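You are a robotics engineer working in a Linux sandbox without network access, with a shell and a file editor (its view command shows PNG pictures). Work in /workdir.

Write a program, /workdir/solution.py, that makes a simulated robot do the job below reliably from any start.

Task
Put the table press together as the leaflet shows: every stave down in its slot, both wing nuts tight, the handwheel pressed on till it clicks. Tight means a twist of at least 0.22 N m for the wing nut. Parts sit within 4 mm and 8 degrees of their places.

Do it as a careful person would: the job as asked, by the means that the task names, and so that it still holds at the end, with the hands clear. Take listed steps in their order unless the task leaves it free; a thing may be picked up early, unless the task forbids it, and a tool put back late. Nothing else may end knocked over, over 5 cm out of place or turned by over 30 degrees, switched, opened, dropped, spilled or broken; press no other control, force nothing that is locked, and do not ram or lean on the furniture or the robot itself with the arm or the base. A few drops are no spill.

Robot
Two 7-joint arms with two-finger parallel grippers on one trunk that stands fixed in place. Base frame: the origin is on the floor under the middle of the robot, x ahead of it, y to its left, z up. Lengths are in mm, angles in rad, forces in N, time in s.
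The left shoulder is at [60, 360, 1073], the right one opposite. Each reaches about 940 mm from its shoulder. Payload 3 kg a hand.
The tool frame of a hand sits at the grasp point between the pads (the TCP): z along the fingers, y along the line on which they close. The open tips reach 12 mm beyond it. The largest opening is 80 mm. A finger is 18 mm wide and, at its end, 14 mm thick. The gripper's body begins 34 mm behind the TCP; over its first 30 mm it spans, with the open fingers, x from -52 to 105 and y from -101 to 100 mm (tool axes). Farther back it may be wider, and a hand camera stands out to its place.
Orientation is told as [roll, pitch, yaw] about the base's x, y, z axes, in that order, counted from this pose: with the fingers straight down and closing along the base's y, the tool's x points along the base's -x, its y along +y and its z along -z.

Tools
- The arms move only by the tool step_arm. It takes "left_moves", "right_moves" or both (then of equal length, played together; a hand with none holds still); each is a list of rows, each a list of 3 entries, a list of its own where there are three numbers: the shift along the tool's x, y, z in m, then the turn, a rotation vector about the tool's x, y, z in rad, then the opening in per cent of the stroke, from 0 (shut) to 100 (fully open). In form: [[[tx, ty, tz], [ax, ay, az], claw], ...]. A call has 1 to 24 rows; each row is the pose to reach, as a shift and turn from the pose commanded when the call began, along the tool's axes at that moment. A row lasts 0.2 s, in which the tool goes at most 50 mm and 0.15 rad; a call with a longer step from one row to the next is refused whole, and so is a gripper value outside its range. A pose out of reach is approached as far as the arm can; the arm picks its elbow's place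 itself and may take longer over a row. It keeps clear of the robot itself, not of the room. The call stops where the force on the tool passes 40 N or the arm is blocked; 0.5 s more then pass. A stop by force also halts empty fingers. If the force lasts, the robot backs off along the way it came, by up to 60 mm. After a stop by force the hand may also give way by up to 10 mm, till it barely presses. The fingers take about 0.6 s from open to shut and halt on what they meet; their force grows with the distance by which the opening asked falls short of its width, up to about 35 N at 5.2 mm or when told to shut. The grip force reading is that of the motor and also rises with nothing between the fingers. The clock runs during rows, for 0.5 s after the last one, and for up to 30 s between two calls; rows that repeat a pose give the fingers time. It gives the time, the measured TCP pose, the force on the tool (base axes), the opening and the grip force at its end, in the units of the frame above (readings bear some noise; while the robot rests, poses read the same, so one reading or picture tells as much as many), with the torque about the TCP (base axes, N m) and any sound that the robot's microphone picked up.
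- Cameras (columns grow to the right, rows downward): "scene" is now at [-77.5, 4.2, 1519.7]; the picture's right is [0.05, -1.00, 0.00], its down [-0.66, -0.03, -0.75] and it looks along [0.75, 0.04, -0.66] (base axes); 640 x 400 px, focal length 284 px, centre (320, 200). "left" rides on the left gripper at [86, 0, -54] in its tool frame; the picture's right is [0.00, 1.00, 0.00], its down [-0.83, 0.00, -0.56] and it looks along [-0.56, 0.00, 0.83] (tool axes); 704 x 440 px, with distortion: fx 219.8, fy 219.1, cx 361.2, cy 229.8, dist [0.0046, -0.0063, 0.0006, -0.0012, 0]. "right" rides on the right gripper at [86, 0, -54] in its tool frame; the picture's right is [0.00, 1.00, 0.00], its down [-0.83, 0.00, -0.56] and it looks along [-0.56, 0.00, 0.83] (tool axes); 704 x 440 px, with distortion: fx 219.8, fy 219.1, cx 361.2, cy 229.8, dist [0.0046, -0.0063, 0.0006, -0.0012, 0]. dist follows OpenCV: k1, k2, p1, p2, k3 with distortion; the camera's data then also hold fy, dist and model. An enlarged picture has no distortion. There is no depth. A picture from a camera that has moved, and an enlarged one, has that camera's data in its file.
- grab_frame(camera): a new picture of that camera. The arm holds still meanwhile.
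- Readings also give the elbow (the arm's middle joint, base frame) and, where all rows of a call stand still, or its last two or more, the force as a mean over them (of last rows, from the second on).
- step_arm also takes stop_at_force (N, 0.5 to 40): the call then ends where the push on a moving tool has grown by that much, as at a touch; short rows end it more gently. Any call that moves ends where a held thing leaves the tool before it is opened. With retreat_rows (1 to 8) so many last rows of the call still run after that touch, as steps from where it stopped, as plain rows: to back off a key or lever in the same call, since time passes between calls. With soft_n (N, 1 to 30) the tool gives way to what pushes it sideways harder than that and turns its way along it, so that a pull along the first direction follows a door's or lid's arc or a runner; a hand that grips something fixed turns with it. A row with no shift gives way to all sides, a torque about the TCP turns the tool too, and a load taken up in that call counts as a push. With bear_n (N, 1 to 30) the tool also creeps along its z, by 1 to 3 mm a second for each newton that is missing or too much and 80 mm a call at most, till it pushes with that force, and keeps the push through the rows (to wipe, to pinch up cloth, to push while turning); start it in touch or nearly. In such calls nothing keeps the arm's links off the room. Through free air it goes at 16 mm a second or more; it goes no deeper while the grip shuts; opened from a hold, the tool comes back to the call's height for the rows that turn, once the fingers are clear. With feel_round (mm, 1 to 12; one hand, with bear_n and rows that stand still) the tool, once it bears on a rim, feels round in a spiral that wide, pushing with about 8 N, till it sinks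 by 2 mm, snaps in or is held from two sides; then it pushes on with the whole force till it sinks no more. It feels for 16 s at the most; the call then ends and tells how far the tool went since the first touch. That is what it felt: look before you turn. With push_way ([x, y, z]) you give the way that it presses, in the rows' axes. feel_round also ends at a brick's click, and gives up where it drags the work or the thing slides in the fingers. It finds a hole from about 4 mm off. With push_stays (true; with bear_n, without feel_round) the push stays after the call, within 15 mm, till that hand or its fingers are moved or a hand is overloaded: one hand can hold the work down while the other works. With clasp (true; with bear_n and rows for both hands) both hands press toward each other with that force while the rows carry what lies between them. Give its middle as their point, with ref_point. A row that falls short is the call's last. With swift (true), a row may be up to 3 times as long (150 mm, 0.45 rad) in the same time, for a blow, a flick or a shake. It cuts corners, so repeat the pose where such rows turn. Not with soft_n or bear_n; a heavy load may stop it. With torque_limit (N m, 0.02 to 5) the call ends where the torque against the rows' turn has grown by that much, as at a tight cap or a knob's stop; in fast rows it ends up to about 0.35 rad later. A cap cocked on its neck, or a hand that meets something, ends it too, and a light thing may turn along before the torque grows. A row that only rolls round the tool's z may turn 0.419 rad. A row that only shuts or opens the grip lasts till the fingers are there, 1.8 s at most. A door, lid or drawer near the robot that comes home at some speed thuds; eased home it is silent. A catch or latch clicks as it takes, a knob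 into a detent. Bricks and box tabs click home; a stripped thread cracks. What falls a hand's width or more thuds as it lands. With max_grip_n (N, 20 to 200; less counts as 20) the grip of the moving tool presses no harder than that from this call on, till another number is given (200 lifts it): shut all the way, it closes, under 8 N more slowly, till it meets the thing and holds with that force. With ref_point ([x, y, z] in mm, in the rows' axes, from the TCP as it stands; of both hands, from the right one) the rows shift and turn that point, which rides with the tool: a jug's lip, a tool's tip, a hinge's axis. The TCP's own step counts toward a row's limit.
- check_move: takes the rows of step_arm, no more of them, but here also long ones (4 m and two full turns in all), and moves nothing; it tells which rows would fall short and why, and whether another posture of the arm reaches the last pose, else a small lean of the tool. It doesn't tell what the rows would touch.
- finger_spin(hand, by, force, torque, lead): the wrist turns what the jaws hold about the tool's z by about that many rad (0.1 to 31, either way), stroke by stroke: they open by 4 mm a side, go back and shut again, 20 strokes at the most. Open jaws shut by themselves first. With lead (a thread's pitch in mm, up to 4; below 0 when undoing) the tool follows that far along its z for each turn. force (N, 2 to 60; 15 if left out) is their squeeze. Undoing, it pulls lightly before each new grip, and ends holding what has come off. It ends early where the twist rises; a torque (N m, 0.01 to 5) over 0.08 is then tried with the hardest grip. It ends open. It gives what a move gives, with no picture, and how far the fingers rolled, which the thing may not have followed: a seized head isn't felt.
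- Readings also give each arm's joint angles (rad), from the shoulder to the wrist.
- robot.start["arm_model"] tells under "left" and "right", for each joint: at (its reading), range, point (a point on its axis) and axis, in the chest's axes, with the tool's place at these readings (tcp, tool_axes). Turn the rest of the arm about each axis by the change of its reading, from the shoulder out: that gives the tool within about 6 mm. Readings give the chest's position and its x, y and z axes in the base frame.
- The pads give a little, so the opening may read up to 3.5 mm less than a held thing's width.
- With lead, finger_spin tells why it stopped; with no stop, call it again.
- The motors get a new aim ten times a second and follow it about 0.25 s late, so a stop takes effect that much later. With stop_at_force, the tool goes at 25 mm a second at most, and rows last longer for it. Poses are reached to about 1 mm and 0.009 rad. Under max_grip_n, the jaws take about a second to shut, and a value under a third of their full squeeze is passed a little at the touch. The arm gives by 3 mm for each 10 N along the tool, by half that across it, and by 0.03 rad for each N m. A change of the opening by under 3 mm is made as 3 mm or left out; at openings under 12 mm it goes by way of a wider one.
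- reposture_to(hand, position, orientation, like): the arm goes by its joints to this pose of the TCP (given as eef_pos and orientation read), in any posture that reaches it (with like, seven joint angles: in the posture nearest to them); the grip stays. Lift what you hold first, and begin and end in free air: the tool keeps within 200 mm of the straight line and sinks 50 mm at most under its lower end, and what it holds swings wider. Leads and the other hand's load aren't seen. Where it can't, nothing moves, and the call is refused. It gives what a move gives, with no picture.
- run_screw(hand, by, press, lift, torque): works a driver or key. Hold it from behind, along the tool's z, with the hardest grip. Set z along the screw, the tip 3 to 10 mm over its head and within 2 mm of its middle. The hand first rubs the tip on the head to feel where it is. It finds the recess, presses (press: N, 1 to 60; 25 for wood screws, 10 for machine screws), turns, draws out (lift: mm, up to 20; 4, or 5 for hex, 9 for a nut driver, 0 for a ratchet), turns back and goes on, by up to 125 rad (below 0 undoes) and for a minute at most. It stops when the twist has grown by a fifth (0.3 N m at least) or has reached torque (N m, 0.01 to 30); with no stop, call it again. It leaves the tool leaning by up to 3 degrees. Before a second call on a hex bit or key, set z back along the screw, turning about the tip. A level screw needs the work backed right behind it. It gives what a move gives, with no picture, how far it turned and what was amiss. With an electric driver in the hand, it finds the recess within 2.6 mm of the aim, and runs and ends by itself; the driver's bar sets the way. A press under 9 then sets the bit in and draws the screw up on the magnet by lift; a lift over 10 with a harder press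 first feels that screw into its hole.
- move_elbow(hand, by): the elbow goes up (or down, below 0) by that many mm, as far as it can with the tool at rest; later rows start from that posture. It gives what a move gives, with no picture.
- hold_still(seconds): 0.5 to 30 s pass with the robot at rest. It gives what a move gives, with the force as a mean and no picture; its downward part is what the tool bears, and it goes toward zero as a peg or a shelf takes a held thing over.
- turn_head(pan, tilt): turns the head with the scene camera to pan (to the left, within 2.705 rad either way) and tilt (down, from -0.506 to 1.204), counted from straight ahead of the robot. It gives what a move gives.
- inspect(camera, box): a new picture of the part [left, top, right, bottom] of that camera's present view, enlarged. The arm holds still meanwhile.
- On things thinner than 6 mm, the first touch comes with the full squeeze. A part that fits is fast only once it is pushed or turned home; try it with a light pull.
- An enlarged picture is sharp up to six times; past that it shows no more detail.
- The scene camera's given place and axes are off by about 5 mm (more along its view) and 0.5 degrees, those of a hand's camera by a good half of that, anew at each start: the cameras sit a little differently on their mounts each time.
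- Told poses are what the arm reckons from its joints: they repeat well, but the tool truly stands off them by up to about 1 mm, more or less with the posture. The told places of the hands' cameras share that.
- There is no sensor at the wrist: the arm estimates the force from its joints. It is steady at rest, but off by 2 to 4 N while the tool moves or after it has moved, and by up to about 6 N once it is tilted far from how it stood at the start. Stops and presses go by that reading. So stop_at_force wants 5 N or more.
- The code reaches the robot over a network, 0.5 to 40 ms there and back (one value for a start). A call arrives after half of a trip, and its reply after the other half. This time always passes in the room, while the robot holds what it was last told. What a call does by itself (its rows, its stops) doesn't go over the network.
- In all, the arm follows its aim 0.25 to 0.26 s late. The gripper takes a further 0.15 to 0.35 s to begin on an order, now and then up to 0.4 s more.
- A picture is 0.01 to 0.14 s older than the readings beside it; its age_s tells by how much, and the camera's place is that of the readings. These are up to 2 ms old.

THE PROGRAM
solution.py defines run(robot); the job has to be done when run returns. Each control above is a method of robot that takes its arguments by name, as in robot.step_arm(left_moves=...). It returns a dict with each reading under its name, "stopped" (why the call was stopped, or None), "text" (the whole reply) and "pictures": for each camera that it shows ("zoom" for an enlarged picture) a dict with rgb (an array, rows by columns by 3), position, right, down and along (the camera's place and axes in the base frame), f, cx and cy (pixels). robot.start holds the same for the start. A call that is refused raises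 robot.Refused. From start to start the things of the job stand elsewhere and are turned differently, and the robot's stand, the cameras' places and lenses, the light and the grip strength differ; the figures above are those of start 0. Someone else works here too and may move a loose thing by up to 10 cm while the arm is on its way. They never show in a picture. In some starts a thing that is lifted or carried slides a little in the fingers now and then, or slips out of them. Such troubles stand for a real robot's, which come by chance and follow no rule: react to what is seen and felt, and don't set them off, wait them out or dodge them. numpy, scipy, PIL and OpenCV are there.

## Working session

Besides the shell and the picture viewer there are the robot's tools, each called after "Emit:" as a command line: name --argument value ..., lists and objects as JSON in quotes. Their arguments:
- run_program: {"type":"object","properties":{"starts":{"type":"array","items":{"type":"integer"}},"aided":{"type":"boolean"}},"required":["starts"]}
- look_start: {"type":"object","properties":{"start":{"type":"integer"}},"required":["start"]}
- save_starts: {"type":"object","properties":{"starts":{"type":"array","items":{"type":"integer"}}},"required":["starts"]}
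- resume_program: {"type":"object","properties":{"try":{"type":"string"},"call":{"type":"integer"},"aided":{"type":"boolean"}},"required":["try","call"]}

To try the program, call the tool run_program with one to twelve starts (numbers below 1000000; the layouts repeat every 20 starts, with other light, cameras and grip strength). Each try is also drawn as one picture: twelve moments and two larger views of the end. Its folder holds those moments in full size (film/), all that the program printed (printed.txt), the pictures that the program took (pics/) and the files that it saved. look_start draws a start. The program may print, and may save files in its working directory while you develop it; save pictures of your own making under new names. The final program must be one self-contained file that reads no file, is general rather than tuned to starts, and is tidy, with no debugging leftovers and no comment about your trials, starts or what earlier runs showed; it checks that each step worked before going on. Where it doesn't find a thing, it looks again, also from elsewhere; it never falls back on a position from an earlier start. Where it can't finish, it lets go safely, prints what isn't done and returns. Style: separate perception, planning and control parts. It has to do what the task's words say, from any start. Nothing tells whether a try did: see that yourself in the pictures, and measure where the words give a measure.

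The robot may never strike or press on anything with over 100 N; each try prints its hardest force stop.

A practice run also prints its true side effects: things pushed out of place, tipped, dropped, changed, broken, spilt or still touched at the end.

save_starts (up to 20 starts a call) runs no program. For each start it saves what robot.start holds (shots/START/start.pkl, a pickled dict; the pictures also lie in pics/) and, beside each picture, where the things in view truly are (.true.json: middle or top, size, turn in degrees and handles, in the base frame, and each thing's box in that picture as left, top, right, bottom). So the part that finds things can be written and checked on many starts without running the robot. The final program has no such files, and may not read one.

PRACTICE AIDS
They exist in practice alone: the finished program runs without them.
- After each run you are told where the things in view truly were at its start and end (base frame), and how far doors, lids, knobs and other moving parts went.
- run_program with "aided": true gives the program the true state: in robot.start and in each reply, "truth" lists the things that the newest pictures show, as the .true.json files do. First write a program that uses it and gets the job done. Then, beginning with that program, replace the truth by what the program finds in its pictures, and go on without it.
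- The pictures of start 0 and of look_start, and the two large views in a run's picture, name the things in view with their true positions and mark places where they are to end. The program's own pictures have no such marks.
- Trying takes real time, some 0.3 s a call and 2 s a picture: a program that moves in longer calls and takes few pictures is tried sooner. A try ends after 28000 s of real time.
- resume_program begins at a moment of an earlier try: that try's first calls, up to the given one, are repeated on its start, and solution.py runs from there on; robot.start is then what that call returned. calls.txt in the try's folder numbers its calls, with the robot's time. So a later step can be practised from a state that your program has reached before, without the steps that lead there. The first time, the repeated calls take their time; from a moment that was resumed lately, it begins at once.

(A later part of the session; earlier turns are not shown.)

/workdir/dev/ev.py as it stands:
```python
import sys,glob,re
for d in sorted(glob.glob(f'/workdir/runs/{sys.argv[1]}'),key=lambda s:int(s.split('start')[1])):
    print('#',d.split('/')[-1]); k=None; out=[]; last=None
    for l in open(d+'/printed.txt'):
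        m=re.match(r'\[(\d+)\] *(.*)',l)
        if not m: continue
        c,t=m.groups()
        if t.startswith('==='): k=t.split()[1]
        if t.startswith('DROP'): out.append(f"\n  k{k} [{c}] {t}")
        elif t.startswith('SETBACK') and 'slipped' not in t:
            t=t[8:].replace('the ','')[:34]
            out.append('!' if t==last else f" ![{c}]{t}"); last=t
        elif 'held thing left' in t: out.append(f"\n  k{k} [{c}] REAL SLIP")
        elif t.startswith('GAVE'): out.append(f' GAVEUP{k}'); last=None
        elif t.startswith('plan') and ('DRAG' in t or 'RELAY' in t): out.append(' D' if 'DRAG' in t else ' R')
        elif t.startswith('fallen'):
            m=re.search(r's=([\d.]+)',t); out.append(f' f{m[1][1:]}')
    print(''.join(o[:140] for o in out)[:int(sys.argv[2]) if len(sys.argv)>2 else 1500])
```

Emit:
run_program --starts '[111,112,113,114,115,116,117,118,119,120]' --aided true

```text
start 111: the program ran to its end; ended at 1069 s after 671 calls; force stops 0; side effects: none; picture: runs/037_start111/film.png
truly, at the start (base frame, mm): strainer plate middle [714.0, 440.0, 754.0], turned -125.0 degrees; hoop middle [894.0, 178.0, 755.0], turned -89.0 degrees; press head middle [876.0, -325.0, 797.0], turned 75.0 degrees; stave middle [611.0, 224.0, 798.0], turned -61.0 degrees; stave middle [633.0, 184.0, 798.0], turned -61.0 degrees; stave middle [655.0, 143.0, 798.0], turned -61.0 degrees; stave middle [678.0, 103.0, 798.0], turned -61.0 degrees; stave middle [651.0, 246.0, 798.0], turned -61.0 degrees; stave middle [673.0, 206.0, 798.0], turned -61.0 degrees; stave middle [696.0, 166.0, 798.0], turned -61.0 degrees; stave middle [718.0, 126.0, 798.0], turned -61.0 degrees; stave middle [691.0, 269.0, 798.0], turned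 -61.0 degrees; stave middle [713.0, 228.0, 798.0], turned -61.0 degrees; stave middle [736.0, 188.0, 798.0], turned -61.0 degrees; stave middle [758.0, 148.0, 798.0], turned -61.0 degrees; washer middle [629.0, -420.0, 762.0], turned -83.0 degrees
truly, at the end (base frame, mm): strainer plate middle [790.0, -50.0, 797.0], turned -154.0 degrees; hoop middle [790.0, -50.0, 876.0], turned -119.0 degrees; press head middle [789.0, -49.0, 955.0], turned 90.0 degrees; stave middle [790.0, -112.0, 825.0], turned -90.0 degrees; stave middle [821.0, -104.0, 825.0], turned -60.0 degrees; stave middle [821.0, 4.0, 825.0], turned -120.0 degrees; stave middle [844.0, -19.0, 825.0], turned -150.0 degrees; stave middle [759.0, -104.0, 825.0], turned -120.0 degrees; stave middle [790.0, 13.0, 825.0], turned -90.0 degrees; stave middle [844.0, -81.0, 825.0], turned -30.0 degrees; stave middle [852.0, -50.0, 825.0], turned 0.0 degrees; stave middle [736.0, -81.0, 825.0], turned -150.0 degrees; stave middle [736.0, -19.0, 825.0], turned -30.0 degrees; stave middle [758.0, 4.0, 825.0], turned -60.0 degrees; stave middle [728.0, -50.0, 825.0], turned 0.0 degrees; washer middle [790.0, 51.0, 942.0], turned -28.0 degrees
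................................................................................................................................................................................................................................................................................................................................................................................................................................................................................................................................................................................................................................................................................................................................................................................................................................................................................................................................................................................................................................................................................................................................................................................................................................................................................................................................................................................................................................................................................................................................................................................................................................................................................................................................................................................................................................................................................................................................................................................................................................................................................................................................................................................................................................................................................................................................................................................................................................................................................................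...................................................................................................

start 112: the program ran to its end; ended at 1116 s after 709 calls; force stops 0; side effects: none; picture: runs/037_start112/film.png
truly, at the start (base frame, mm): strainer plate middle [789.0, 472.0, 754.0], turned 13.0 degrees; hoop middle [853.0, 217.0, 755.0], turned -104.0 degrees; press head middle [969.0, -344.0, 797.0], turned 157.0 degrees; stave middle [608.0, 297.0, 798.0], turned -88.0 degrees; stave middle [609.0, 251.0, 798.0], turned -88.0 degrees; stave middle [611.0, 205.0, 798.0], turned -88.0 degrees; stave middle [613.0, 159.0, 798.0], turned -88.0 degrees; stave middle [654.0, 298.0, 798.0], turned -88.0 degrees; stave middle [655.0, 252.0, 798.0], turned -88.0 degrees; stave middle [657.0, 206.0, 798.0], turned -88.0 degrees; stave middle [659.0, 160.0, 798.0], turned -88.0 degrees; stave middle [700.0, 300.0, 798.0], turned -88.0 degrees; stave middle [701.0, 254.0, 798.0], turned -88.0 degrees; stave middle [703.0, 208.0, 798.0], turned -88.0 degrees; stave middle [705.0, 162.0, 798.0], turned -88.0 degrees; washer middle [672.0, -349.0, 762.0], turned -121.0 degrees
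truly, at the end (base frame, mm): strainer plate middle [789.0, 0.0, 797.0], turned -17.0 degrees; hoop middle [790.0, 0.0, 876.0], turned -120.0 degrees; press head middle [790.0, 0.0, 955.0], turned 90.0 degrees; stave middle [728.0, 0.0, 825.0], turned 180.0 degrees; stave middle [790.0, 62.0, 825.0], turned -90.0 degrees; stave middle [790.0, -62.0, 825.0], turned -90.0 degrees; stave middle [821.0, 54.0, 825.0], turned -121.0 degrees; stave middle [736.0, -32.0, 825.0], turned -150.0 degrees; stave middle [759.0, -54.0, 825.0], turned -120.0 degrees; stave middle [821.0, -54.0, 825.0], turned -59.0 degrees; stave middle [844.0, 31.0, 825.0], turned -151.0 degrees; stave middle [736.0, 32.0, 825.0], turned -30.0 degrees; stave middle [759.0, 54.0, 825.0], turned 120.0 degrees; stave middle [844.0, -31.0, 825.0], turned 150.0 degrees; stave middle [853.0, 0.0, 825.0], turned 180.0 degrees; washer middle [790.0, 103.0, 942.0], turned -45.0 degrees
..........................................................................................................................................................................................................................................................................................................................................................................................................................................................................................................................................................................................................................................................................................................................................................................................................................................................................................................................................................................................................................................................................................................................................................................................................................................................................................................................................................................................................................................................................................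.........................................................................................................................................................................................................................................................................................................................................................................................................................................................................................................................................................................................................................................................................................................................................................................................................................................................................................................................................................................................................................................................................................................

start 113: the program ran to its end; ended at 1118 s after 696 calls; force stops 0; side effects: none; picture: runs/037_start113/film.png
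truly, at the start (base frame, mm): strainer plate middle [771.0, 420.0, 754.0], turned 23.0 degrees; hoop middle [898.0, 83.0, 755.0], turned -6.0 degrees; press head middle [944.0, -423.0, 797.0], turned 21.0 degrees; stave middle [626.0, 263.0, 798.0], turned -86.0 degrees; stave middle [630.0, 217.0, 798.0], turned -86.0 degrees; stave middle [633.0, 171.0, 798.0], turned -86.0 degrees; stave middle [637.0, 125.0, 798.0], turned -86.0 degrees; stave middle [672.0, 267.0, 798.0], turned -86.0 degrees; stave middle [675.0, 221.0, 798.0], turned -86.0 degrees; stave middle [679.0, 175.0, 798.0], turned -86.0 degrees; stave middle [683.0, 129.0, 798.0], turned -86.0 degrees; stave middle [718.0, 270.0, 798.0], turned -86.0 degrees; stave middle [721.0, 224.0, 798.0], turned -86.0 degrees; stave middle [725.0, 178.0, 798.0], turned -86.0 degrees; stave middle [728.0, 133.0, 798.0], turned -86.0 degrees; washer middle [657.0, -406.0, 762.0], turned -76.0 degrees
truly, at the end (base frame, mm): strainer plate middle [790.0, -50.0, 797.0], turned 8.0 degrees; hoop middle [790.0, -50.0, 877.0], turned 9.0 degrees; press head middle [790.0, -50.0, 955.0], turned 90.0 degrees; stave middle [790.0, 13.0, 825.0], turned -90.0 degrees; stave middle [790.0, -113.0, 825.0], turned -90.0 degrees; stave middle [821.0, 4.0, 825.0], turned -121.0 degrees; stave middle [844.0, -19.0, 825.0], turned -151.0 degrees; stave middle [728.0, -50.0, 825.0], turned 180.0 degrees; stave middle [736.0, -81.0, 825.0], turned -150.0 degrees; stave middle [759.0, 4.0, 825.0], turned -60.0 degrees; stave middle [853.0, -50.0, 825.0], turned 0.0 degrees; stave middle [736.0, -18.0, 825.0], turned -30.0 degrees; stave middle [759.0, -104.0, 825.0], turned -120.0 degrees; stave middle [821.0, -104.0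, 825.0], turned -59.0 degrees; stave middle [844.0, -81.0, 825.0], turned 150.0 degrees; washer middle [790.0, 51.0, 942.0], turned -15.0 degrees
.............................................................................................................................................................................................................................................................................................................................................................................................................................................................................................................................................................................................................................................................................................................................................................................................................................................................................................................................................................................................................................................................................................................................................................................................................................................................................................................................................................................................................................................................................................................................................................................................................................................................................................................................................................................................................................................................................................................................................................................................................................................................................................................................................................................................................................................................................................................................................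......................................................................................................................................................................................................................................................

start 114: the program ran to its end; ended at 1576 s after 933 calls; force stops 0; side effects: none; picture: runs/037_start114/film.png
truly, at the start (base frame, mm): strainer plate middle [727.0, 444.0, 754.0], turned 125.0 degrees; hoop middle [861.0, 224.0, 755.0], turned 89.0 degrees; press head middle [889.0, -207.0, 797.0], turned -75.0 degrees; stave middle [607.0, 323.0, 798.0], turned -88.0 degrees; stave middle [609.0, 278.0, 798.0], turned -88.0 degrees; stave middle [611.0, 232.0, 798.0], turned -88.0 degrees; stave middle [613.0, 186.0, 798.0], turned -88.0 degrees; stave middle [653.0, 325.0, 798.0], turned -88.0 degrees; stave middle [655.0, 279.0, 798.0], turned -88.0 degrees; stave middle [657.0, 233.0, 798.0], turned -88.0 degrees; stave middle [659.0, 187.0, 798.0], turned -88.0 degrees; stave middle [699.0, 327.0, 798.0], turned -88.0 degrees; stave middle [701.0, 281.0, 798.0], turned -88.0 degrees; stave middle [703.0, 235.0, 798.0], turned -88.0 degrees; stave middle [705.0, 189.0, 798.0], turned -88.0 degrees; washer middle [684.0, -289.0, 762.0], turned -87.0 degrees
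truly, at the end (base frame, mm): strainer plate middle [790.0, -1.0, 797.0], turned 95.0 degrees; hoop middle [790.0, 1.0, 876.0], turned 74.0 degrees; press head middle [790.0, 0.0, 955.0], turned -90.0 degrees; stave middle [727.0, 0.0, 825.0], turned -180.0 degrees; stave middle [790.0, 63.0, 825.0], turned -90.0 degrees; stave middle [790.0, -63.0, 825.0], turned -90.0 degrees; stave middle [821.0, 54.0, 825.0], turned -120.0 degrees; stave middle [736.0, -31.0, 825.0], turned -150.0 degrees; stave middle [736.0, 31.0, 825.0], turned -30.0 degrees; stave middle [821.0, -54.0, 825.0], turned -60.0 degrees; stave middle [844.0, 31.0, 825.0], turned 30.0 degrees; stave middle [759.0, -54.0, 825.0], turned 60.0 degrees; stave middle [758.0, 54.0, 825.0], turned 120.0 degrees; stave middle [844.0, -31.0, 825.0], turned 150.0 degrees; stave middle [853.0, 0.0, 825.0], turned 180.0 degrees; washer middle [790.0, 101.0, 942.0], turned -45.0 degrees
..............................................................................................................................................................................................................................................................................................................................................................................................................................................................................................................................................................................................................................................................................................................................................................................................................................................................................................................................................................................................................................................................................................................................................................................................................................................................................................................................................................................................................................................................................................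.....................................................................................................................................................................................................................................................................................................................................................................................................................................................................................................................................................................................................................................................................................................................................................................................................................................................................................................................................................................................................................................................................................................

start 115: the program ran to its end; ended at 1067 s after 675 calls; force stops 0; side effects: none; picture: runs/037_start115/film.png
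truly, at the start (base frame, mm): strainer plate middle [688.0, 507.0, 754.0], turned -101.0 degrees; hoop middle [884.0, 303.0, 755.0], turned -124.0 degrees; press head middle [898.0, -148.0, 797.0], turned -95.0 degrees; stave middle [618.0, 393.0, 798.0], turned -94.0 degrees; stave middle [615.0, 348.0, 798.0], turned -94.0 degrees; stave middle [611.0, 302.0, 798.0], turned -94.0 degrees; stave middle [608.0, 256.0, 798.0], turned -94.0 degrees; stave middle [664.0, 390.0, 798.0], turned -94.0 degrees; stave middle [661.0, 344.0, 798.0], turned -94.0 degrees; stave middle [657.0, 298.0, 798.0], turned -94.0 degrees; stave middle [654.0, 253.0, 798.0], turned -94.0 degrees; stave middle [710.0, 387.0, 798.0], turned -94.0 degrees; stave middle [706.0, 341.0, 798.0], turned -94.0 degrees; stave middle [703.0, 295.0, 798.0], turned -94.0 degrees; stave middle [700.0, 249.0, 798.0], turned -94.0 degrees; washer middle [641.0, -140.0, 762.0], turned -75.0 degrees
truly, at the end (base frame, mm): strainer plate middle [791.0, 100.0, 797.0], turned -101.0 degrees; hoop middle [789.0, 100.0, 876.0], turned -109.0 degrees; press head middle [790.0, 99.0, 955.0], turned -90.0 degrees; stave middle [728.0, 100.0, 825.0], turned 180.0 degrees; stave middle [790.0, 163.0, 825.0], turned -90.0 degrees; stave middle [790.0, 38.0, 825.0], turned -90.0 degrees; stave middle [821.0, 45.0, 825.0], turned -60.0 degrees; stave middle [736.0, 69.0, 825.0], turned -150.0 degrees; stave middle [736.0, 132.0, 825.0], turned -30.0 degrees; stave middle [822.0, 154.0, 825.0], turned -120.0 degrees; stave middle [844.0, 131.0, 825.0], turned -150.0 degrees; stave middle [759.0, 46.0, 825.0], turned 60.0 degrees; stave middle [758.0, 154.0, 825.0], turned 120.0 degrees; stave middle [844.0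, 69.0, 825.0], turned 150.0 degrees; stave middle [853.0, 100.0, 825.0], turned 180.0 degrees; washer middle [790.0, 201.0, 942.0], turned -46.0 degrees
......................................................................................................................................................................................................................................................................................................................................................................................................................................................................................................................................................................................................................................................................................................................................................................................................................................................................................................................................................................................................................................................................................................................................................................................................................................................................................................................................................................................................................................................................................................................................................................................................................................................................................................................................................................................................................................................................................................................................................................................................................................................................................................................................................................................................................................................................................................................................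.............................................................................................................................................................................................................................................................

start 116: the program ran to its end; ended at 1331 s after 821 calls; force stops 0; side effects: none; picture: runs/037_start116/film.png
truly, at the start (base frame, mm): strainer plate middle [869.0, 309.0, 754.0], turned -79.0 degrees; hoop middle [866.0, 71.0, 755.0], turned -65.0 degrees; press head middle [970.0, -444.0, 797.0], turned -137.0 degrees; stave middle [596.0, 184.0, 798.0], turned -88.0 degrees; stave middle [598.0, 138.0, 798.0], turned -88.0 degrees; stave middle [599.0, 92.0, 798.0], turned -88.0 degrees; stave middle [601.0, 46.0, 798.0], turned -88.0 degrees; stave middle [642.0, 186.0, 798.0], turned -88.0 degrees; stave middle [644.0, 140.0, 798.0], turned -88.0 degrees; stave middle [645.0, 94.0, 798.0], turned -88.0 degrees; stave middle [647.0, 48.0, 798.0], turned -88.0 degrees; stave middle [688.0, 187.0, 798.0], turned -88.0 degrees; stave middle [690.0, 141.0, 798.0], turned -88.0 degrees; stave middle [691.0, 95.0, 798.0], turned -88.0 degrees; stave middle [693.0, 49.0, 798.0], turned -88.0 degrees; washer middle [692.0, -439.0, 762.0], turned -63.0 degrees
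truly, at the end (base frame, mm): strainer plate middle [791.0, -101.0, 797.0], turned -5.0 degrees; hoop middle [790.0, -100.0, 876.0], turned -67.0 degrees; press head middle [790.0, -100.0, 955.0], turned -90.0 degrees; stave middle [736.0, -131.0, 825.0], turned -150.0 degrees; stave middle [790.0, -37.0, 825.0], turned -90.0 degrees; stave middle [790.0, -162.0, 825.0], turned -90.0 degrees; stave middle [821.0, -46.0, 825.0], turned -120.0 degrees; stave middle [736.0, -68.0, 825.0], turned -30.0 degrees; stave middle [759.0, -154.0, 825.0], turned -120.0 degrees; stave middle [821.0, -154.0, 825.0], turned -60.0 degrees; stave middle [844.0, -69.0, 825.0], turned -150.0 degrees; stave middle [728.0, -100.0, 825.0], turned -180.0 degrees; stave middle [759.0, -45.0, 825.0], turned -60.0 degrees; stave middle [844.0, -131.0, 825.0], turned 150.0 degrees; stave middle [853.0, -100.0, 825.0], turned 0.0 degrees; washer middle [790.0, 3.0, 942.0], turned 9.0 degrees
.......................................................................................................................................................................................................................................................................................................................................................................................................................................................................................................................................................................................................................................................................................................................................................................................................................................................................................................................................................................................................................................................................................................................................................................................................................................................................................................................................................................................................................................................................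............................................................................................................................................................................................................................................................................................................................................................................................................................................................................................................................................................................................................................................................................................................................................................................................................................................................................................................................................................................................................................................................................................................................

start 117: the program ran to its end; ended at 1946 s after 1126 calls; force stops 0; side effects: none; picture: runs/037_start117/film.png
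truly, at the start (base frame, mm): strainer plate middle [829.0, 489.0, 754.0], turned -111.0 degrees; hoop middle [915.0, 284.0, 755.0], turned -94.0 degrees; press head middle [899.0, -8.0, 797.0], turned 93.0 degrees; stave middle [596.0, 404.0, 798.0], turned -77.0 degrees; stave middle [607.0, 359.0, 798.0], turned -77.0 degrees; stave middle [618.0, 314.0, 798.0], turned -77.0 degrees; stave middle [628.0, 269.0, 798.0], turned -77.0 degrees; stave middle [641.0, 414.0, 798.0], turned -77.0 degrees; stave middle [652.0, 370.0, 798.0], turned -77.0 degrees; stave middle [663.0, 325.0, 798.0], turned -77.0 degrees; stave middle [673.0, 280.0, 798.0], turned -77.0 degrees; stave middle [686.0, 425.0, 798.0], turned -77.0 degrees; stave middle [697.0, 380.0, 798.0], turned -77.0 degrees; stave middle [707.0, 335.0, 798.0], turned -77.0 degrees; stave middle [718.0, 291.0, 798.0], turned -77.0 degrees; washer middle [629.0, -313.0, 762.0], turned -91.0 degrees
truly, at the end (base frame, mm): strainer plate middle [790.0, 49.0, 797.0], turned -145.0 degrees; hoop middle [790.0, 51.0, 877.0], turned -96.0 degrees; press head middle [790.0, 50.0, 955.0], turned 90.0 degrees; stave middle [727.0, 50.0, 825.0], turned 180.0 degrees; stave middle [790.0, 113.0, 825.0], turned -90.0 degrees; stave middle [790.0, -12.0, 825.0], turned -90.0 degrees; stave middle [844.0, 19.0, 825.0], turned -30.0 degrees; stave middle [736.0, 19.0, 825.0], turned -150.0 degrees; stave middle [759.0, -4.0, 825.0], turned -120.0 degrees; stave middle [821.0, -4.0, 825.0], turned -59.0 degrees; stave middle [844.0, 81.0, 825.0], turned -150.0 degrees; stave middle [735.0, 81.0, 825.0], turned -30.0 degrees; stave middle [759.0, 104.0, 825.0], turned -60.0 degrees; stave middle [821.0, 104.0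, 825.0], turned -120.0 degrees; stave middle [853.0, 50.0, 825.0], turned -180.0 degrees; washer middle [790.0, 152.0, 942.0], turned -110.0 degrees
..........................................................................................................................................................................................................................................................................................................................................................................................................................................................................................................................................................................................................................................................................................................................................................................................................................................................................................................................................................................................................................................................................................................................................................................................................................................................................................................................................................................................................................................................................................................................................................................................................................................................................................................................................................................................................................................................................................................................................................................................................................................................................................................................................................................................................................................................................................................................................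.........................................................................................................................................................................................................................................................

start 118: the program ran to its end; ended at 399 s after 210 calls; force stops 0; side effects: none; picture: runs/037_start118/film.png
truly, at the start (base frame, mm): strainer plate middle [784.0, 384.0, 754.0], turned -87.0 degrees; hoop middle [885.0, 118.0, 755.0], turned 76.0 degrees; press head middle [970.0, -453.0, 797.0], turned -1.0 degrees; stave middle [632.0, 229.0, 798.0], turned -81.0 degrees; stave middle [639.0, 184.0, 798.0], turned -81.0 degrees; stave middle [646.0, 138.0, 798.0], turned -81.0 degrees; stave middle [653.0, 93.0, 798.0], turned -81.0 degrees; stave middle [677.0, 236.0, 798.0], turned -81.0 degrees; stave middle [684.0, 190.0, 798.0], turned -81.0 degrees; stave middle [691.0, 145.0, 798.0], turned -81.0 degrees; stave middle [698.0, 99.0, 798.0], turned -81.0 degrees; stave middle [723.0, 243.0, 798.0], turned -81.0 degrees; stave middle [730.0, 197.0, 798.0], turned -81.0 degrees; stave middle [737.0, 152.0, 798.0], turned -81.0 degrees; stave middle [744.0, 106.0, 798.0], turned -81.0 degrees; washer middle [711.0, -315.0, 762.0], turned -119.0 degrees
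truly, at the end (base frame, mm): strainer plate middle [791.0, -101.0, 797.0], turned -87.0 degrees; hoop middle [886.0, 118.0, 755.0], turned 76.0 degrees; press head middle [970.0, -453.0, 797.0], turned -1.0 degrees; stave middle [632.0, 229.0, 798.0], turned -81.0 degrees; stave middle [639.0, 184.0, 798.0], turned -81.0 degrees; stave middle [646.0, 138.0, 798.0], turned -81.0 degrees; stave middle [653.0, 93.0, 798.0], turned -81.0 degrees; stave middle [677.0, 236.0, 798.0], turned -81.0 degrees; stave middle [684.0, 190.0, 798.0], turned -81.0 degrees; stave middle [691.0, 145.0, 798.0], turned -81.0 degrees; stave middle [698.0, 99.0, 798.0], turned -81.0 degrees; stave middle [723.0, 243.0, 798.0], turned -81.0 degrees; stave middle [730.0, 197.0, 798.0], turned -81.0 degrees; stave middle [737.0, 152.0, 798.0], turned -81.0 degrees; stave middle [897.0, 14.0, 763.0], turned -81.0 degrees; washer middle [711.0, -315.0, 762.0], turned -119.0 degrees
................................................................................................................................................................................................................................................................................................................................................................................................................................................................................................................................................................................................................................................................................................................................................................................................................................................................................................................................................................................................................................................................................................................................................................................................................................................................................................................................................................................................................................................................................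...................................................................................................................................................................................................................................................................................................................................................................................................................................................................................................................................................................................................................................................................................................................................................................................................................................................................................................................................................................................................................................................................................................................

start 119: the program ran to its end; ended at 1246 s after 793 calls; force stops 0; side effects: none; picture: runs/037_start119/film.png
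truly, at the start (base frame, mm): strainer plate middle [844.0, 335.0, 754.0], turned -179.0 degrees; hoop middle [842.0, 107.0, 755.0], turned -95.0 degrees; press head middle [859.0, -337.0, 797.0], turned 101.0 degrees; stave middle [626.0, 235.0, 798.0], turned -102.0 degrees; stave middle [616.0, 190.0, 798.0], turned -102.0 degrees; stave middle [606.0, 145.0, 798.0], turned -102.0 degrees; stave middle [597.0, 100.0, 798.0], turned -102.0 degrees; stave middle [671.0, 226.0, 798.0], turned -102.0 degrees; stave middle [661.0, 181.0, 798.0], turned -102.0 degrees; stave middle [651.0, 136.0, 798.0], turned -102.0 degrees; stave middle [642.0, 91.0, 798.0], turned -102.0 degrees; stave middle [716.0, 216.0, 798.0], turned -102.0 degrees; stave middle [706.0, 171.0, 798.0], turned -102.0 degrees; stave middle [696.0, 126.0, 798.0], turned -102.0 degrees; stave middle [687.0, 81.0, 798.0], turned -102.0 degrees; washer middle [635.0, -455.0, 762.0], turned -60.0 degrees
truly, at the end (base frame, mm): strainer plate middle [790.0, -100.0, 797.0], turned -104.0 degrees; hoop middle [791.0, -100.0, 876.0], turned -111.0 degrees; press head middle [790.0, -99.0, 955.0], turned 90.0 degrees; stave middle [735.0, -69.0, 825.0], turned -30.0 degrees; stave middle [790.0, -37.0, 825.0], turned -90.0 degrees; stave middle [790.0, -163.0, 825.0], turned -90.0 degrees; stave middle [821.0, -154.0, 825.0], turned -60.0 degrees; stave middle [727.0, -100.0, 825.0], turned 0.0 degrees; stave middle [758.0, -154.0, 825.0], turned -120.0 degrees; stave middle [821.0, -46.0, 825.0], turned -120.0 degrees; stave middle [844.0, -68.0, 825.0], turned -150.0 degrees; stave middle [736.0, -131.0, 825.0], turned 30.0 degrees; stave middle [758.0, -46.0, 825.0], turned 120.0 degrees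; stave middle [844.0, -131.0, 825.0], turned 150.0 degrees; stave middle [852.0, -100.0, 825.0], turned 1.0 degrees; washer middle [790.0, 1.0, 942.0], turned 20.0 degrees
...................................................................................................................................................................................................................................................................................................................................................................................................................................................................................................................................................................................................................................................................................................................................................................................................................................................................................................................................................................................................................................................................................................................................................................................................................................................................................................................................................................................................................................................................................................................................................................................................................................................................................................................................................................................................................................................................................................................................................................................................................................................................................................................................................................................................................................................................................................................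................................................................................................................................................................................................................................................................................

start 120: the program ran to its end; ended at 1054 s after 666 calls; force stops 0; side effects: none; picture: runs/037_start120/film.png
truly, at the start (base frame, mm): strainer plate middle [911.0, 445.0, 754.0], turned 148.0 degrees; hoop middle [866.0, 246.0, 755.0], turned 92.0 degrees; press head middle [886.0, -135.0, 797.0], turned -103.0 degrees; stave middle [628.0, 414.0, 798.0], turned -85.0 degrees; stave middle [632.0, 368.0, 798.0], turned -85.0 degrees; stave middle [637.0, 322.0, 798.0], turned -85.0 degrees; stave middle [641.0, 276.0, 798.0], turned -85.0 degrees; stave middle [674.0, 418.0, 798.0], turned -85.0 degrees; stave middle [678.0, 372.0, 798.0], turned -85.0 degrees; stave middle [682.0, 326.0, 798.0], turned -85.0 degrees; stave middle [687.0, 281.0, 798.0], turned -85.0 degrees; stave middle [719.0, 422.0, 798.0], turned -85.0 degrees; stave middle [724.0, 377.0, 798.0], turned -85.0 degrees; stave middle [728.0, 331.0, 798.0], turned -85.0 degrees; stave middle [733.0, 285.0, 798.0], turned -85.0 degrees; washer middle [644.0, -273.0, 762.0], turned -77.0 degrees
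truly, at the end (base frame, mm): strainer plate middle [789.0, 49.0, 797.0], turned 178.0 degrees; hoop middle [790.0, 50.0, 876.0], turned 151.0 degrees; press head middle [790.0, 50.0, 955.0], turned -90.0 degrees; stave middle [728.0, 50.0, 825.0], turned 180.0 degrees; stave middle [790.0, 113.0, 825.0], turned -90.0 degrees; stave middle [790.0, -12.0, 825.0], turned -90.0 degrees; stave middle [844.0, 19.0, 825.0], turned 150.0 degrees; stave middle [736.0, 19.0, 825.0], turned -150.0 degrees; stave middle [736.0, 81.0, 825.0], turned -30.0 degrees; stave middle [821.0, -4.0, 825.0], turned -59.0 degrees; stave middle [844.0, 81.0, 825.0], turned -150.0 degrees; stave middle [759.0, -4.0, 825.0], turned 60.0 degrees; stave middle [759.0, 104.0, 825.0], turned 120.0 degrees; stave middle [822.0, 104.0, 825.0], turned -120.0 degrees; stave middle [853.0, 50.0, 825.0], turned 179.0 degrees; washer middle [789.0, 152.0, 942.0], turned -137.0 degrees
.......................................................................................................................................................................................................................................................................................................................................................................................................................................................................................................................................................................................................................................................................................................................................................................................................................................................................................................................................................................................................................................................................................................................................................................................................................................................................................................................................................................................................................................................................................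............................................................................................................................................................................................................................................................................................................................................................................................................................................................................................................................................................................................................................................................................................................................................................................................................................................................................................................................................................................................................................................................................................................
```

```bash
cd /workdir; ls runs | tail -12; ls runs/037_start118; cat runs/037_start118/printed.txt | tail -80 | cut -c1-260
```

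```text
035_start16
036_start3
037_start111
037_start112
037_start113
037_start114
037_start115
037_start116
037_start117
037_start118
037_start119
037_start120
calls.txt
fallen112.pkl
fallen128.pkl
fallen177.pkl
fallen184.pkl
fallen203.pkl
fallen210.pkl
film
film.png
held.pkl
pics
printed.txt
solution.py
state0.pkl
state1.pkl
[35]   see base d[ 0.3  0.2 -0.3]r[-0.1  0.1  0. ] s=0.98 n=390
[38]   see rack d[1.8 1.7 0.2]r[-0.   0.1 -0.3] s=0.78 n=695
[39]   see hoop d[ 6.9  0.1 -0.6]r[0.  0.1 0. ] s=0.96 n=135
[40]   see strainer plate d[ 7.5  3.9 -0.1]r[-0.  0.  0.] s=0.94 n=100
[40] === 0 the strainer plate clock=68.3 real=187
[40] plan left strainer plate at [784.3 383.3] h27 tilt 50 lean 0 cost 23 1s
[44]   see strainer plate d[2.1 0.9 0.3]r[ 0. -0.  0.] s=0.96 n=94
[46]   see strainer plate d[-0.4  0.  -0.2]r[-0. -0. -0.] s=0.97 n=77
[48]   shut w= 17.2 F [ 2.4 -0.1  0.2]
[53]   held strainer plate d[-0.5  0.6  0.2]r[ 0.2  0.5 -0.2] s=0.96 n=64 TRUE-est [-1.2  0.3 -0. ] {'yaw': -87.0, 'tilt': 0, 'foot_top_z': [842.0, 871.0]}
[56]   held strainer plate d[-0.   0.2  0.4]r[ 0.  0. -0.] s=0.89 n=65 TRUE-est [-1.3  0.1  0.2] {'yaw': -87.0, 'tilt': 0, 'foot_top_z': [802.0, 830.0]}
[56]   see base d[2.1 0.  1.1]r[-0. -0. -0.] s=0.94 n=218
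[59]   sink True [ 0.5 -0.4  0.1]
[65]   see strainer plate d[-2.7  0.8  1.4]r[-0.   0.3 -0. ] s=0.99 n=94
[65] === 1 the stave at 0 degrees clock=102.2 real=214
[65] plan right stave at [741.9 105.3] h85 tilt 15 lean 9 cost 25 16s
[68]   reposture right [-0.1 -0.6 -0.1  2.5 -0.1  1.2 -0.2] -> [-0.1  0.  -0.1  2.   0.   1.2 -0.1] 
[72]   see rack d[ 2.6 -0.2  0.3]r[ 0.  -0.  -0.1] s=0.79 n=628
[74]   see rack d[-0.1  0.  -0. ]r[ 0.  -0.1 -0. ] s=0.79 n=389
[76]   shut w= 8.5 F [ 0.3 -0.7  0.6]
[81]   held stave d[ 0.   0.1 15. ]r[ 0.1 -0.  -0. ] s=0.53 n=51 TRUE-est [  2.7  -0.2 -15.1] {'yaw': 0.0, 'tilt': 9, 'foot_top_z': [889.0, 989.0]}
[81] SETBACK the stave sits badly in the fingers
[86]   held stave d[ 0.  -0.   0.1]r[-0. -0.  0.] s=0.48 n=52 TRUE-est [  0.    0.2 -15.8] {'yaw': -60.0, 'tilt': 0, 'foot_top_z': [765.0, 866.0]}
[88]   sink True [-175.7   70.1  -28.5]
[96]   see rack d[-0.5 -0.5 -0.5]r[-0.  -0.1  0. ] s=0.62 n=627
[96]   reposture left [ 1.9  0.8 -2.4  2.5  0.5  1.4 -0.8] -> [ 0.2  0.  -0.4  2.   0.   1.2 -0.1] 
[102]   reposture right [-0.3 -0.6 -0.   2.5 -0.   1.2 -0.3] -> [-0.2  0.   0.1  2.  -0.   1.2 -0.1] 
[112]   fallen stave [616.6 -32.1 740. ]r[ 0.   0.  32.6] s=0.87 n=252 views=4 33s TRUE-est [-1.6  1.1  0. ] {'yaw': -60.0, 'tilt': 0, 'foot_top_z': [740.0, 840.0]}
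[112]   reposture left [ 0.1 -0.6 -0.3  2.5 -0.2  1.2 -0.1] -> [-0.1  0.  -0.1  2.   0.   1.2 -0.1] 
[118]   reposture right [-0.3 -0.6  0.   2.5  0.   1.2 -0.3] -> [-0.2  0.   0.   2.   0.   1.2 -0.1] 
[128]   fallen stave [616.8 -32.1 740. ]r[ 0.   0.  31.5] s=1.04 n=252 views=4 45s TRUE-est [-1.8  1.1  0. ] {'yaw': -60.0, 'tilt': 0, 'foot_top_z': [740.0, 840.0]}
[128]   see board d[ 0.5  0.2 -0.1]r[-0.   0.1 -0. ] s=0.67 n=447
[128]   see hoop d[ 0.1 -0.3 -0.2]r[-0.   0.1  0. ] s=0.65 n=124
[128]   see handwheel d[ 0.4 -0.8 -0. ]r[0.  0.  0.1] s=0.78 n=136
[128]   see press head d[ 1.5  1.3 -0.6]r[ 0.1  0.  -0. ] s=0.82 n=172
[128] === 1 the stave at 0 degrees clock=208.4 real=403
[128] plan right stave at [616.8 -32.1] h77 tilt 15 lean 9 cost 18 4s
[128]   reposture right [-0.3 -0.6  0.   2.5  0.   1.2 -0.3] -> [-0.2  0.   0.   2.   0.   1.2 -0.1] 
[132]   see stave d[ 0.1  0.1 -0.1]r[-0.  -0.  -1.1] s=0.96 n=70
[134]   see stave d[-0.2 -0.1  0. ]r[-0.   0.  -0.3] s=0.98 n=51
[136]   shut w= 8.5 F [1.2 0.3 0.8]
[141]   held stave d[-0.  -0.1 -0.1]r[-0.1  0.   0. ] s=0.29 n=51 TRUE-est [-0.4 -0.7  1.1] {'yaw': 0.0, 'tilt': 9, 'foot_top_z': [890.0, 990.0]}
[144]   held stave d[-0.  -0.1 -0.1]r[-0.1  0.   0. ] s=0.32 n=51 TRUE-est [-0.5 -0.9  1.5] {'yaw': 0.0, 'tilt': 9, 'foot_top_z': [804.0, 905.0]}
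[144]   see base d[2.  1.  0.5]r[-0.  0.  0.] s=0.83 n=286
[147]   sink True [ 0.7 -1.   2.2]
[154]   see stave d[-0.1 -1.4  0.1]r[-0.8 -0.   0.2] s=0.44 n=49
[154]   see stave d[ -1.4  -2.9 -10.5]r[ -3.3 -10.3   0.4] s=0.72 n=42
[154] SETBACK the stave isn't down
[161]   see rack d[-0.4 -0.5 -0.5]r[ 0.1 -0.  -0. ] s=0.63 n=627
[161]   reposture left [-0.2 -0.6 -0.1  2.5 -0.   1.2 -0.3] -> [-0.1  0.   0.   2.  -0.   1.2 -0.1] 
[167]   reposture right [-0.5 -0.6  0.2  2.5  0.1  1.2 -0.4] -> [-0.1  0.   0.   2.  -0.   1.2 -0.1] 
[177]   fallen stave [907.8 -30.2 742.3]r[-66.1  -6.4   8.6] s=0.68 n=242 views=4 68s TRUE-est [-1.7 -0.6  0.5] {'yaw': -81.0, 'tilt': 113, 'foot_top_z': [739.0, 787.0]}
[177]   reposture left [-0.2 -0.6 -0.   2.5 -0.   1.2 -0.3] -> [-0.2  0.   0.   2.  -0.   1.2 -0.1] 
[181] SETBACK the left hand can't get a view
[181] SETBACK the right hand can't get a view
[184]   fallen stave [905.3 -32.3 741.3]r[-66.8   0.6  10.8] s=0.93 n=112 views=2 29s TRUE-est [0.1 1.1 1.9] {'yaw': -81.0, 'tilt': 113, 'foot_top_z': [739.0, 787.0]}
[184]   see board d[ 0.3  0.1 -0.1]r[-0.   0.1 -0.1] s=0.67 n=447
[184]   see hoop d[ 0.1 -0.6 -0.2]r[-0.   0.1  0. ] s=0.67 n=119
[184]   see handwheel d[ 0.4 -0.8 -0. ]r[0.  0.  0.2] s=0.80 n=136
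[184]   see press head d[ 1.4  1.4 -0.6]r[ 0.1  0.  -0. ] s=0.81 n=172
[184] === 1 the stave at 0 degrees clock=313.2 real=587
[184] plan None 252s
[184] SETBACK no arm can bring the stave to its place
[187]   see rack d[-0.4 -0.5 -0.5]r[ 0. -0.  0.] s=0.63 n=627
[187]   reposture left [-0.3 -0.6 -0.   2.5 -0.   1.2 -0.3] -> [-0.2  0.   0.1  2.  -0.   1.2 -0.1] 
[196]   reposture right [-0.3 -0.6  0.   2.5  0.   1.2 -0.3] -> [-0.2  0.   0.   2.   0.   1.2 -0.1] 
[203]   fallen stave [906.2 -31.3 742.1]r[-67.   -1.8   9.8] s=0.75 n=219 views=4 108s TRUE-est [-0.8  0.   1.4] {'yaw': -81.0, 'tilt': 113, 'foot_top_z': [739.0, 787.0]}
[203]   reposture left [-0.  -0.6 -0.2  2.5 -0.1  1.2 -0.2] -> [-0.1  0.  -0.1  2.  -0.   1.2 -0.1] 
[207] SETBACK the left hand can't get a view
[207] SETBACK the right hand can't get a view
[210]   fallen stave [906.7 -32.1 741.4]r[-66.6  -4.5   8.5] s=0.96 n=110 views=2 33s TRUE-est [-1.4  1.   1.8] {'yaw': -81.0, 'tilt': 113, 'foot_top_z': [739.0, 787.0]}
[210]   see board d[ 0.3  0.1 -0.1]r[-0.   0.1 -0.1] s=0.67 n=447
[210]   see hoop d[ 0.1 -0.6 -0.2]r[-0.   0.1  0. ] s=0.68 n=119
[210]   see handwheel d[ 0.3 -0.8 -0. ]r[0.  0.  0.1] s=0.80 n=136
[210]   see press head d[ 1.4  1.4 -0.6]r[0.1 0.  0. ] s=0.81 n=172
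[210] === 1 the stave at 0 degrees clock=398.7 real=1034
[210] plan None 134s
[210] SETBACK no arm can bring the stave to its place
[210] end clock=398.7 real=1168 cpu=260 {'match': 97, 'find': 31, 'route': 2, 'plan': 113, 'fallen': 88}
....................................................................................................................................................................................................................................................................
```

```bash
cd /workdir; python3 dev/ev.py 'runs/037_*' 220 | head -120
```

```text
(no output)
```

```bash
cd /workdir; cat dev/ev.py; for s in 111 112 113 114 115 116 117 119 120; do echo "== $s"; grep -E "SETBACK|Not done|snap|SHORT|end clock|tight|STOP" runs/037_start$s/printed.txt | cut -c1-200; done
```

```text
import sys,glob,re
for d in sorted(glob.glob(f'/workdir/runs/{sys.argv[1]}'),key=lambda s:int(s.split('start')[1])):
    print('#',d.split('/')[-1]); k=None; out=[]; last=None
    for l in open(d+'/printed.txt'):
        m=re.match(r'\[(\d+)\] *(.*)',l)
        if not m: continue
        c,t=m.groups()
        if t.startswith('==='): k=t.split()[1]
        if t.startswith('DROP'): out.append(f"\n  k{k} [{c}] {t}")
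        elif t.startswith('SETBACK') and 'slipped' not in t:
            t=t[8:].replace('the ','')[:34]
            out.append('!' if t==last else f" ![{c}]{t}"); last=t
        elif 'held thing left' in t: out.append(f"\n  k{k} [{c}] REAL SLIP")
        elif t.startswith('GAVE'): out.append(f' GAVEUP{k}'); last=None
        elif t.startswith('plan') and ('DRAG' in t or 'RELAY' in t): out.append(' D' if 'DRAG' in t else ' R')
        elif t.startswith('fallen'):
            m=re.search(r's=([\d.]+)',t); out.append(f' f{m[1][1:]}')
    print(''.join(o[:140] for o in out)[:int(sys.argv[2]) if len(sys.argv)>2 else 1500])
== 111
[561] STOP stopped in row 3 (left hand): the held thing left the tool; the comman  F [-1.9 -3.8  1.7] p [789.8  53.5 961.2] w 20.7
[664] STOP stopped in row 16 (right hand): the force on the tool changed by as mu snap F [-1.9 -3.9  2.7] p [ 790.1  -49.7 1021.7] w 25.2
[671] end clock=1069.0 real=1756 cpu=303 {'match': 67, 'find': 29, 'route': 4, 'plan': 169, 'posture': 3}
== 112
[664] SETBACK step_arm was refused (row 1 steps farther than a row can; nothing moved)
[701] STOP stopped in row 17 (left hand): the force on the tool changed by as muc snap F [ 0.9 -0.7 -1.4] p [ 790.5   -0.3 1021.2] w 25.2
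[708] end clock=1116.0 real=1756 cpu=292 {'match': 70, 'find': 33, 'route': 5, 'plan': 154, 'posture': 3}
== 113
[689] STOP stopped in row 16 (right hand): the force on the tool changed by as mu snap F [-0.7  3.4  3. ] p [ 791.   -48.4 1021.4] w 25.2
[696] end clock=1118.3 real=1795 cpu=286 {'match': 71, 'find': 29, 'route': 5, 'plan': 143, 'posture': 3}
== 114
[663] STOP stopped in row 2 (right hand): it sank and bears again, or is held fro  F [2.4 1.8 0.2] p [790.3 100.4 966.4] w 17.3
[669] SETBACK the wing nut isn't seen in its place
[727] SETBACK the fingers missed the wing nut
[775] SETBACK the right hand finds no free way
[813] SETBACK the right hand can't get a view
[823] SETBACK the right hand finds no free way
[887] SETBACK the right hand can't get a view
[887] SETBACK the right hand can't get a view
[933] SETBACK the right hand can't get a view
[933] end clock=1576.0 real=2743 cpu=938 {'match': 207, 'find': 66, 'route': 14, 'plan': 316, 'fallen': 435}
== 115
[381] STOP stopped in row 9 (left hand): the arm was blocked (forearm on somethin  F [-1.7 -0.1 -0.9] p [805.2 296.2 787.3] w 18.6
[383] STOP stopped in row 5 (left hand): the arm was blocked; the commanded pose   F [ 1.  -0.5  1. ] p [810.1 298.3 792.1] w 18.6
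[386] STOP stopped in row 1 (left hand): the arm was blocked (forearm on somethin  F [ 0.5  1.2 -0.4] p [800.4 297.  783.3] w 18.6
[386] SETBACK the left hand was stopped on its way
[599] STOP stopped in row 2 (right hand): it sank and bears again, or is held fro  F [-1.1 -0.2  1.5] p [790.9  -1.4 966.5] w 17.2
[668] STOP stopped in row 15 (left hand): the force on the tool changed by as muc snap F [-4.3 -3.7  1.2] p [ 788.3   99.1 1021.2] w 25.3
[675] end clock=1067.1 real=1643 cpu=247 {'match': 69, 'find': 43, 'route': 5, 'plan': 101, 'posture': 3}
== 116
[426] SETBACK the left hand finds no free way
[454] STOP stopped in row 3 (left hand): the held thing left the tool; the comman  F [-0.9  0.2  0.1] p [766.4 203.  790.3] w 0.0
[454] SETBACK the hoop slipped out of the fingers
[679] STOP stopped in row 3 (left hand): the held thing left the tool; the comman  F [ 0.4 -0.7  2.2] p [787.6   3.1 962.9] w 20.1
[705] STOP stopped in row 2 (right hand): it sank and bears again, or is held fro  F [ 0.2 -0.3  0.3] p [ 789.6 -201.9  965.2] w 17.2
[747] STOP stopped in row 3 (right hand): the held thing left the tool; the comma  F [-0.3  1.3 -2.6] p [ 789.  -202.4  961.1] w 22.8
[759] STOP stopped in row 3 (right hand): the held thing left the tool; the comma  F [-1.1  0.  -2.3] p [ 704.6 -278.   785.6] w 0.0
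[759] SETBACK the handwheel slipped out of the fingers
[814] STOP stopped in row 16 (right hand): the force on the tool changed by as mu snap F [-1.7 -0.6  1.4] p [ 788.5 -100.4 1020.4] w 25.1
[821] end clock=1330.9 real=1971 cpu=376 {'match': 137, 'find': 43, 'route': 8, 'plan': 146, 'fallen': 65, 'posture': 3}
== 117
[428] STOP stopped in row 4 (right hand): the held thing left the tool; the comma thud F [ 3.6 -1.5 -0.1] p [ 886.3 -216.5  959.8] w 0.0
[428] SETBACK the handwheel slipped out of the fingers
[652] STOP stopped in row 1 (left hand): the held thing left the tool; the comman  F [-0.9 -1.3 -0.3] p [790.4 153.1 962.4] w 23.0
[655] STOP stopped in row 3 (left hand): the held thing left the tool; the comman  F [-2.2  0.3  0.2] p [790.1 152.8 961.6] w 23.4
[741] STOP stopped in row 10 (left hand): the held thing left the tool; the comma thud F [-2.2  1.2 -0.5] p [ 720.    84.9 1069.1] w 0.0
[741] SETBACK the handwheel slipped out of the fingers
[841] SETBACK the handwheel is lost
[936] SETBACK the handwheel is lost
[1031] SETBACK the handwheel is lost
[1126] SETBACK the handwheel is lost
Not done: the handwheel
[1126] end clock=1945.5 real=2545 cpu=642 {'match': 383, 'find': 51, 'route': 9, 'plan': 113, 'fallen': 354, 'posture': 3}
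== 119
[379] STOP stopped in row 11 (left hand): the held thing left the tool; the comma thud F [-1.1 -0.4 -0.8] p [722.3 -70.  978. ] w 0.0
[379] SETBACK the stave slipped out of the fingers
[656] STOP stopped in row 2 (right hand): it sank and bears again, or is held fro  F [1.1 0.  0.5] p [789.9   4.3 967.5] w 17.1
[786] STOP stopped in row 15 (right hand): the force on the tool changed by as mu snap F [2.6 3.5 1.2] p [ 790.4  -97.2 1021.6] w 25.4
[793] end clock=1246.4 real=1856 cpu=318 {'match': 91, 'find': 29, 'route': 5, 'plan': 150, 'fallen': 30, 'posture': 3}
== 120
[621] STOP stopped in row 3 (right hand): the held thing left the tool; the comma  F [ 0.9  3.6 -0.8] p [789.2 -54.5 961.2] w 23.2
[659] STOP stopped in row 16 (left hand): the force on the tool changed by as muc snap F [-0.1 -1.1  0.3] p [ 790.3   50.2 1021.5] w 25.8
[666] end clock=1053.6 real=1570 cpu=216 {'match': 65, 'find': 29, 'route': 5, 'plan': 82, 'posture': 3}
```

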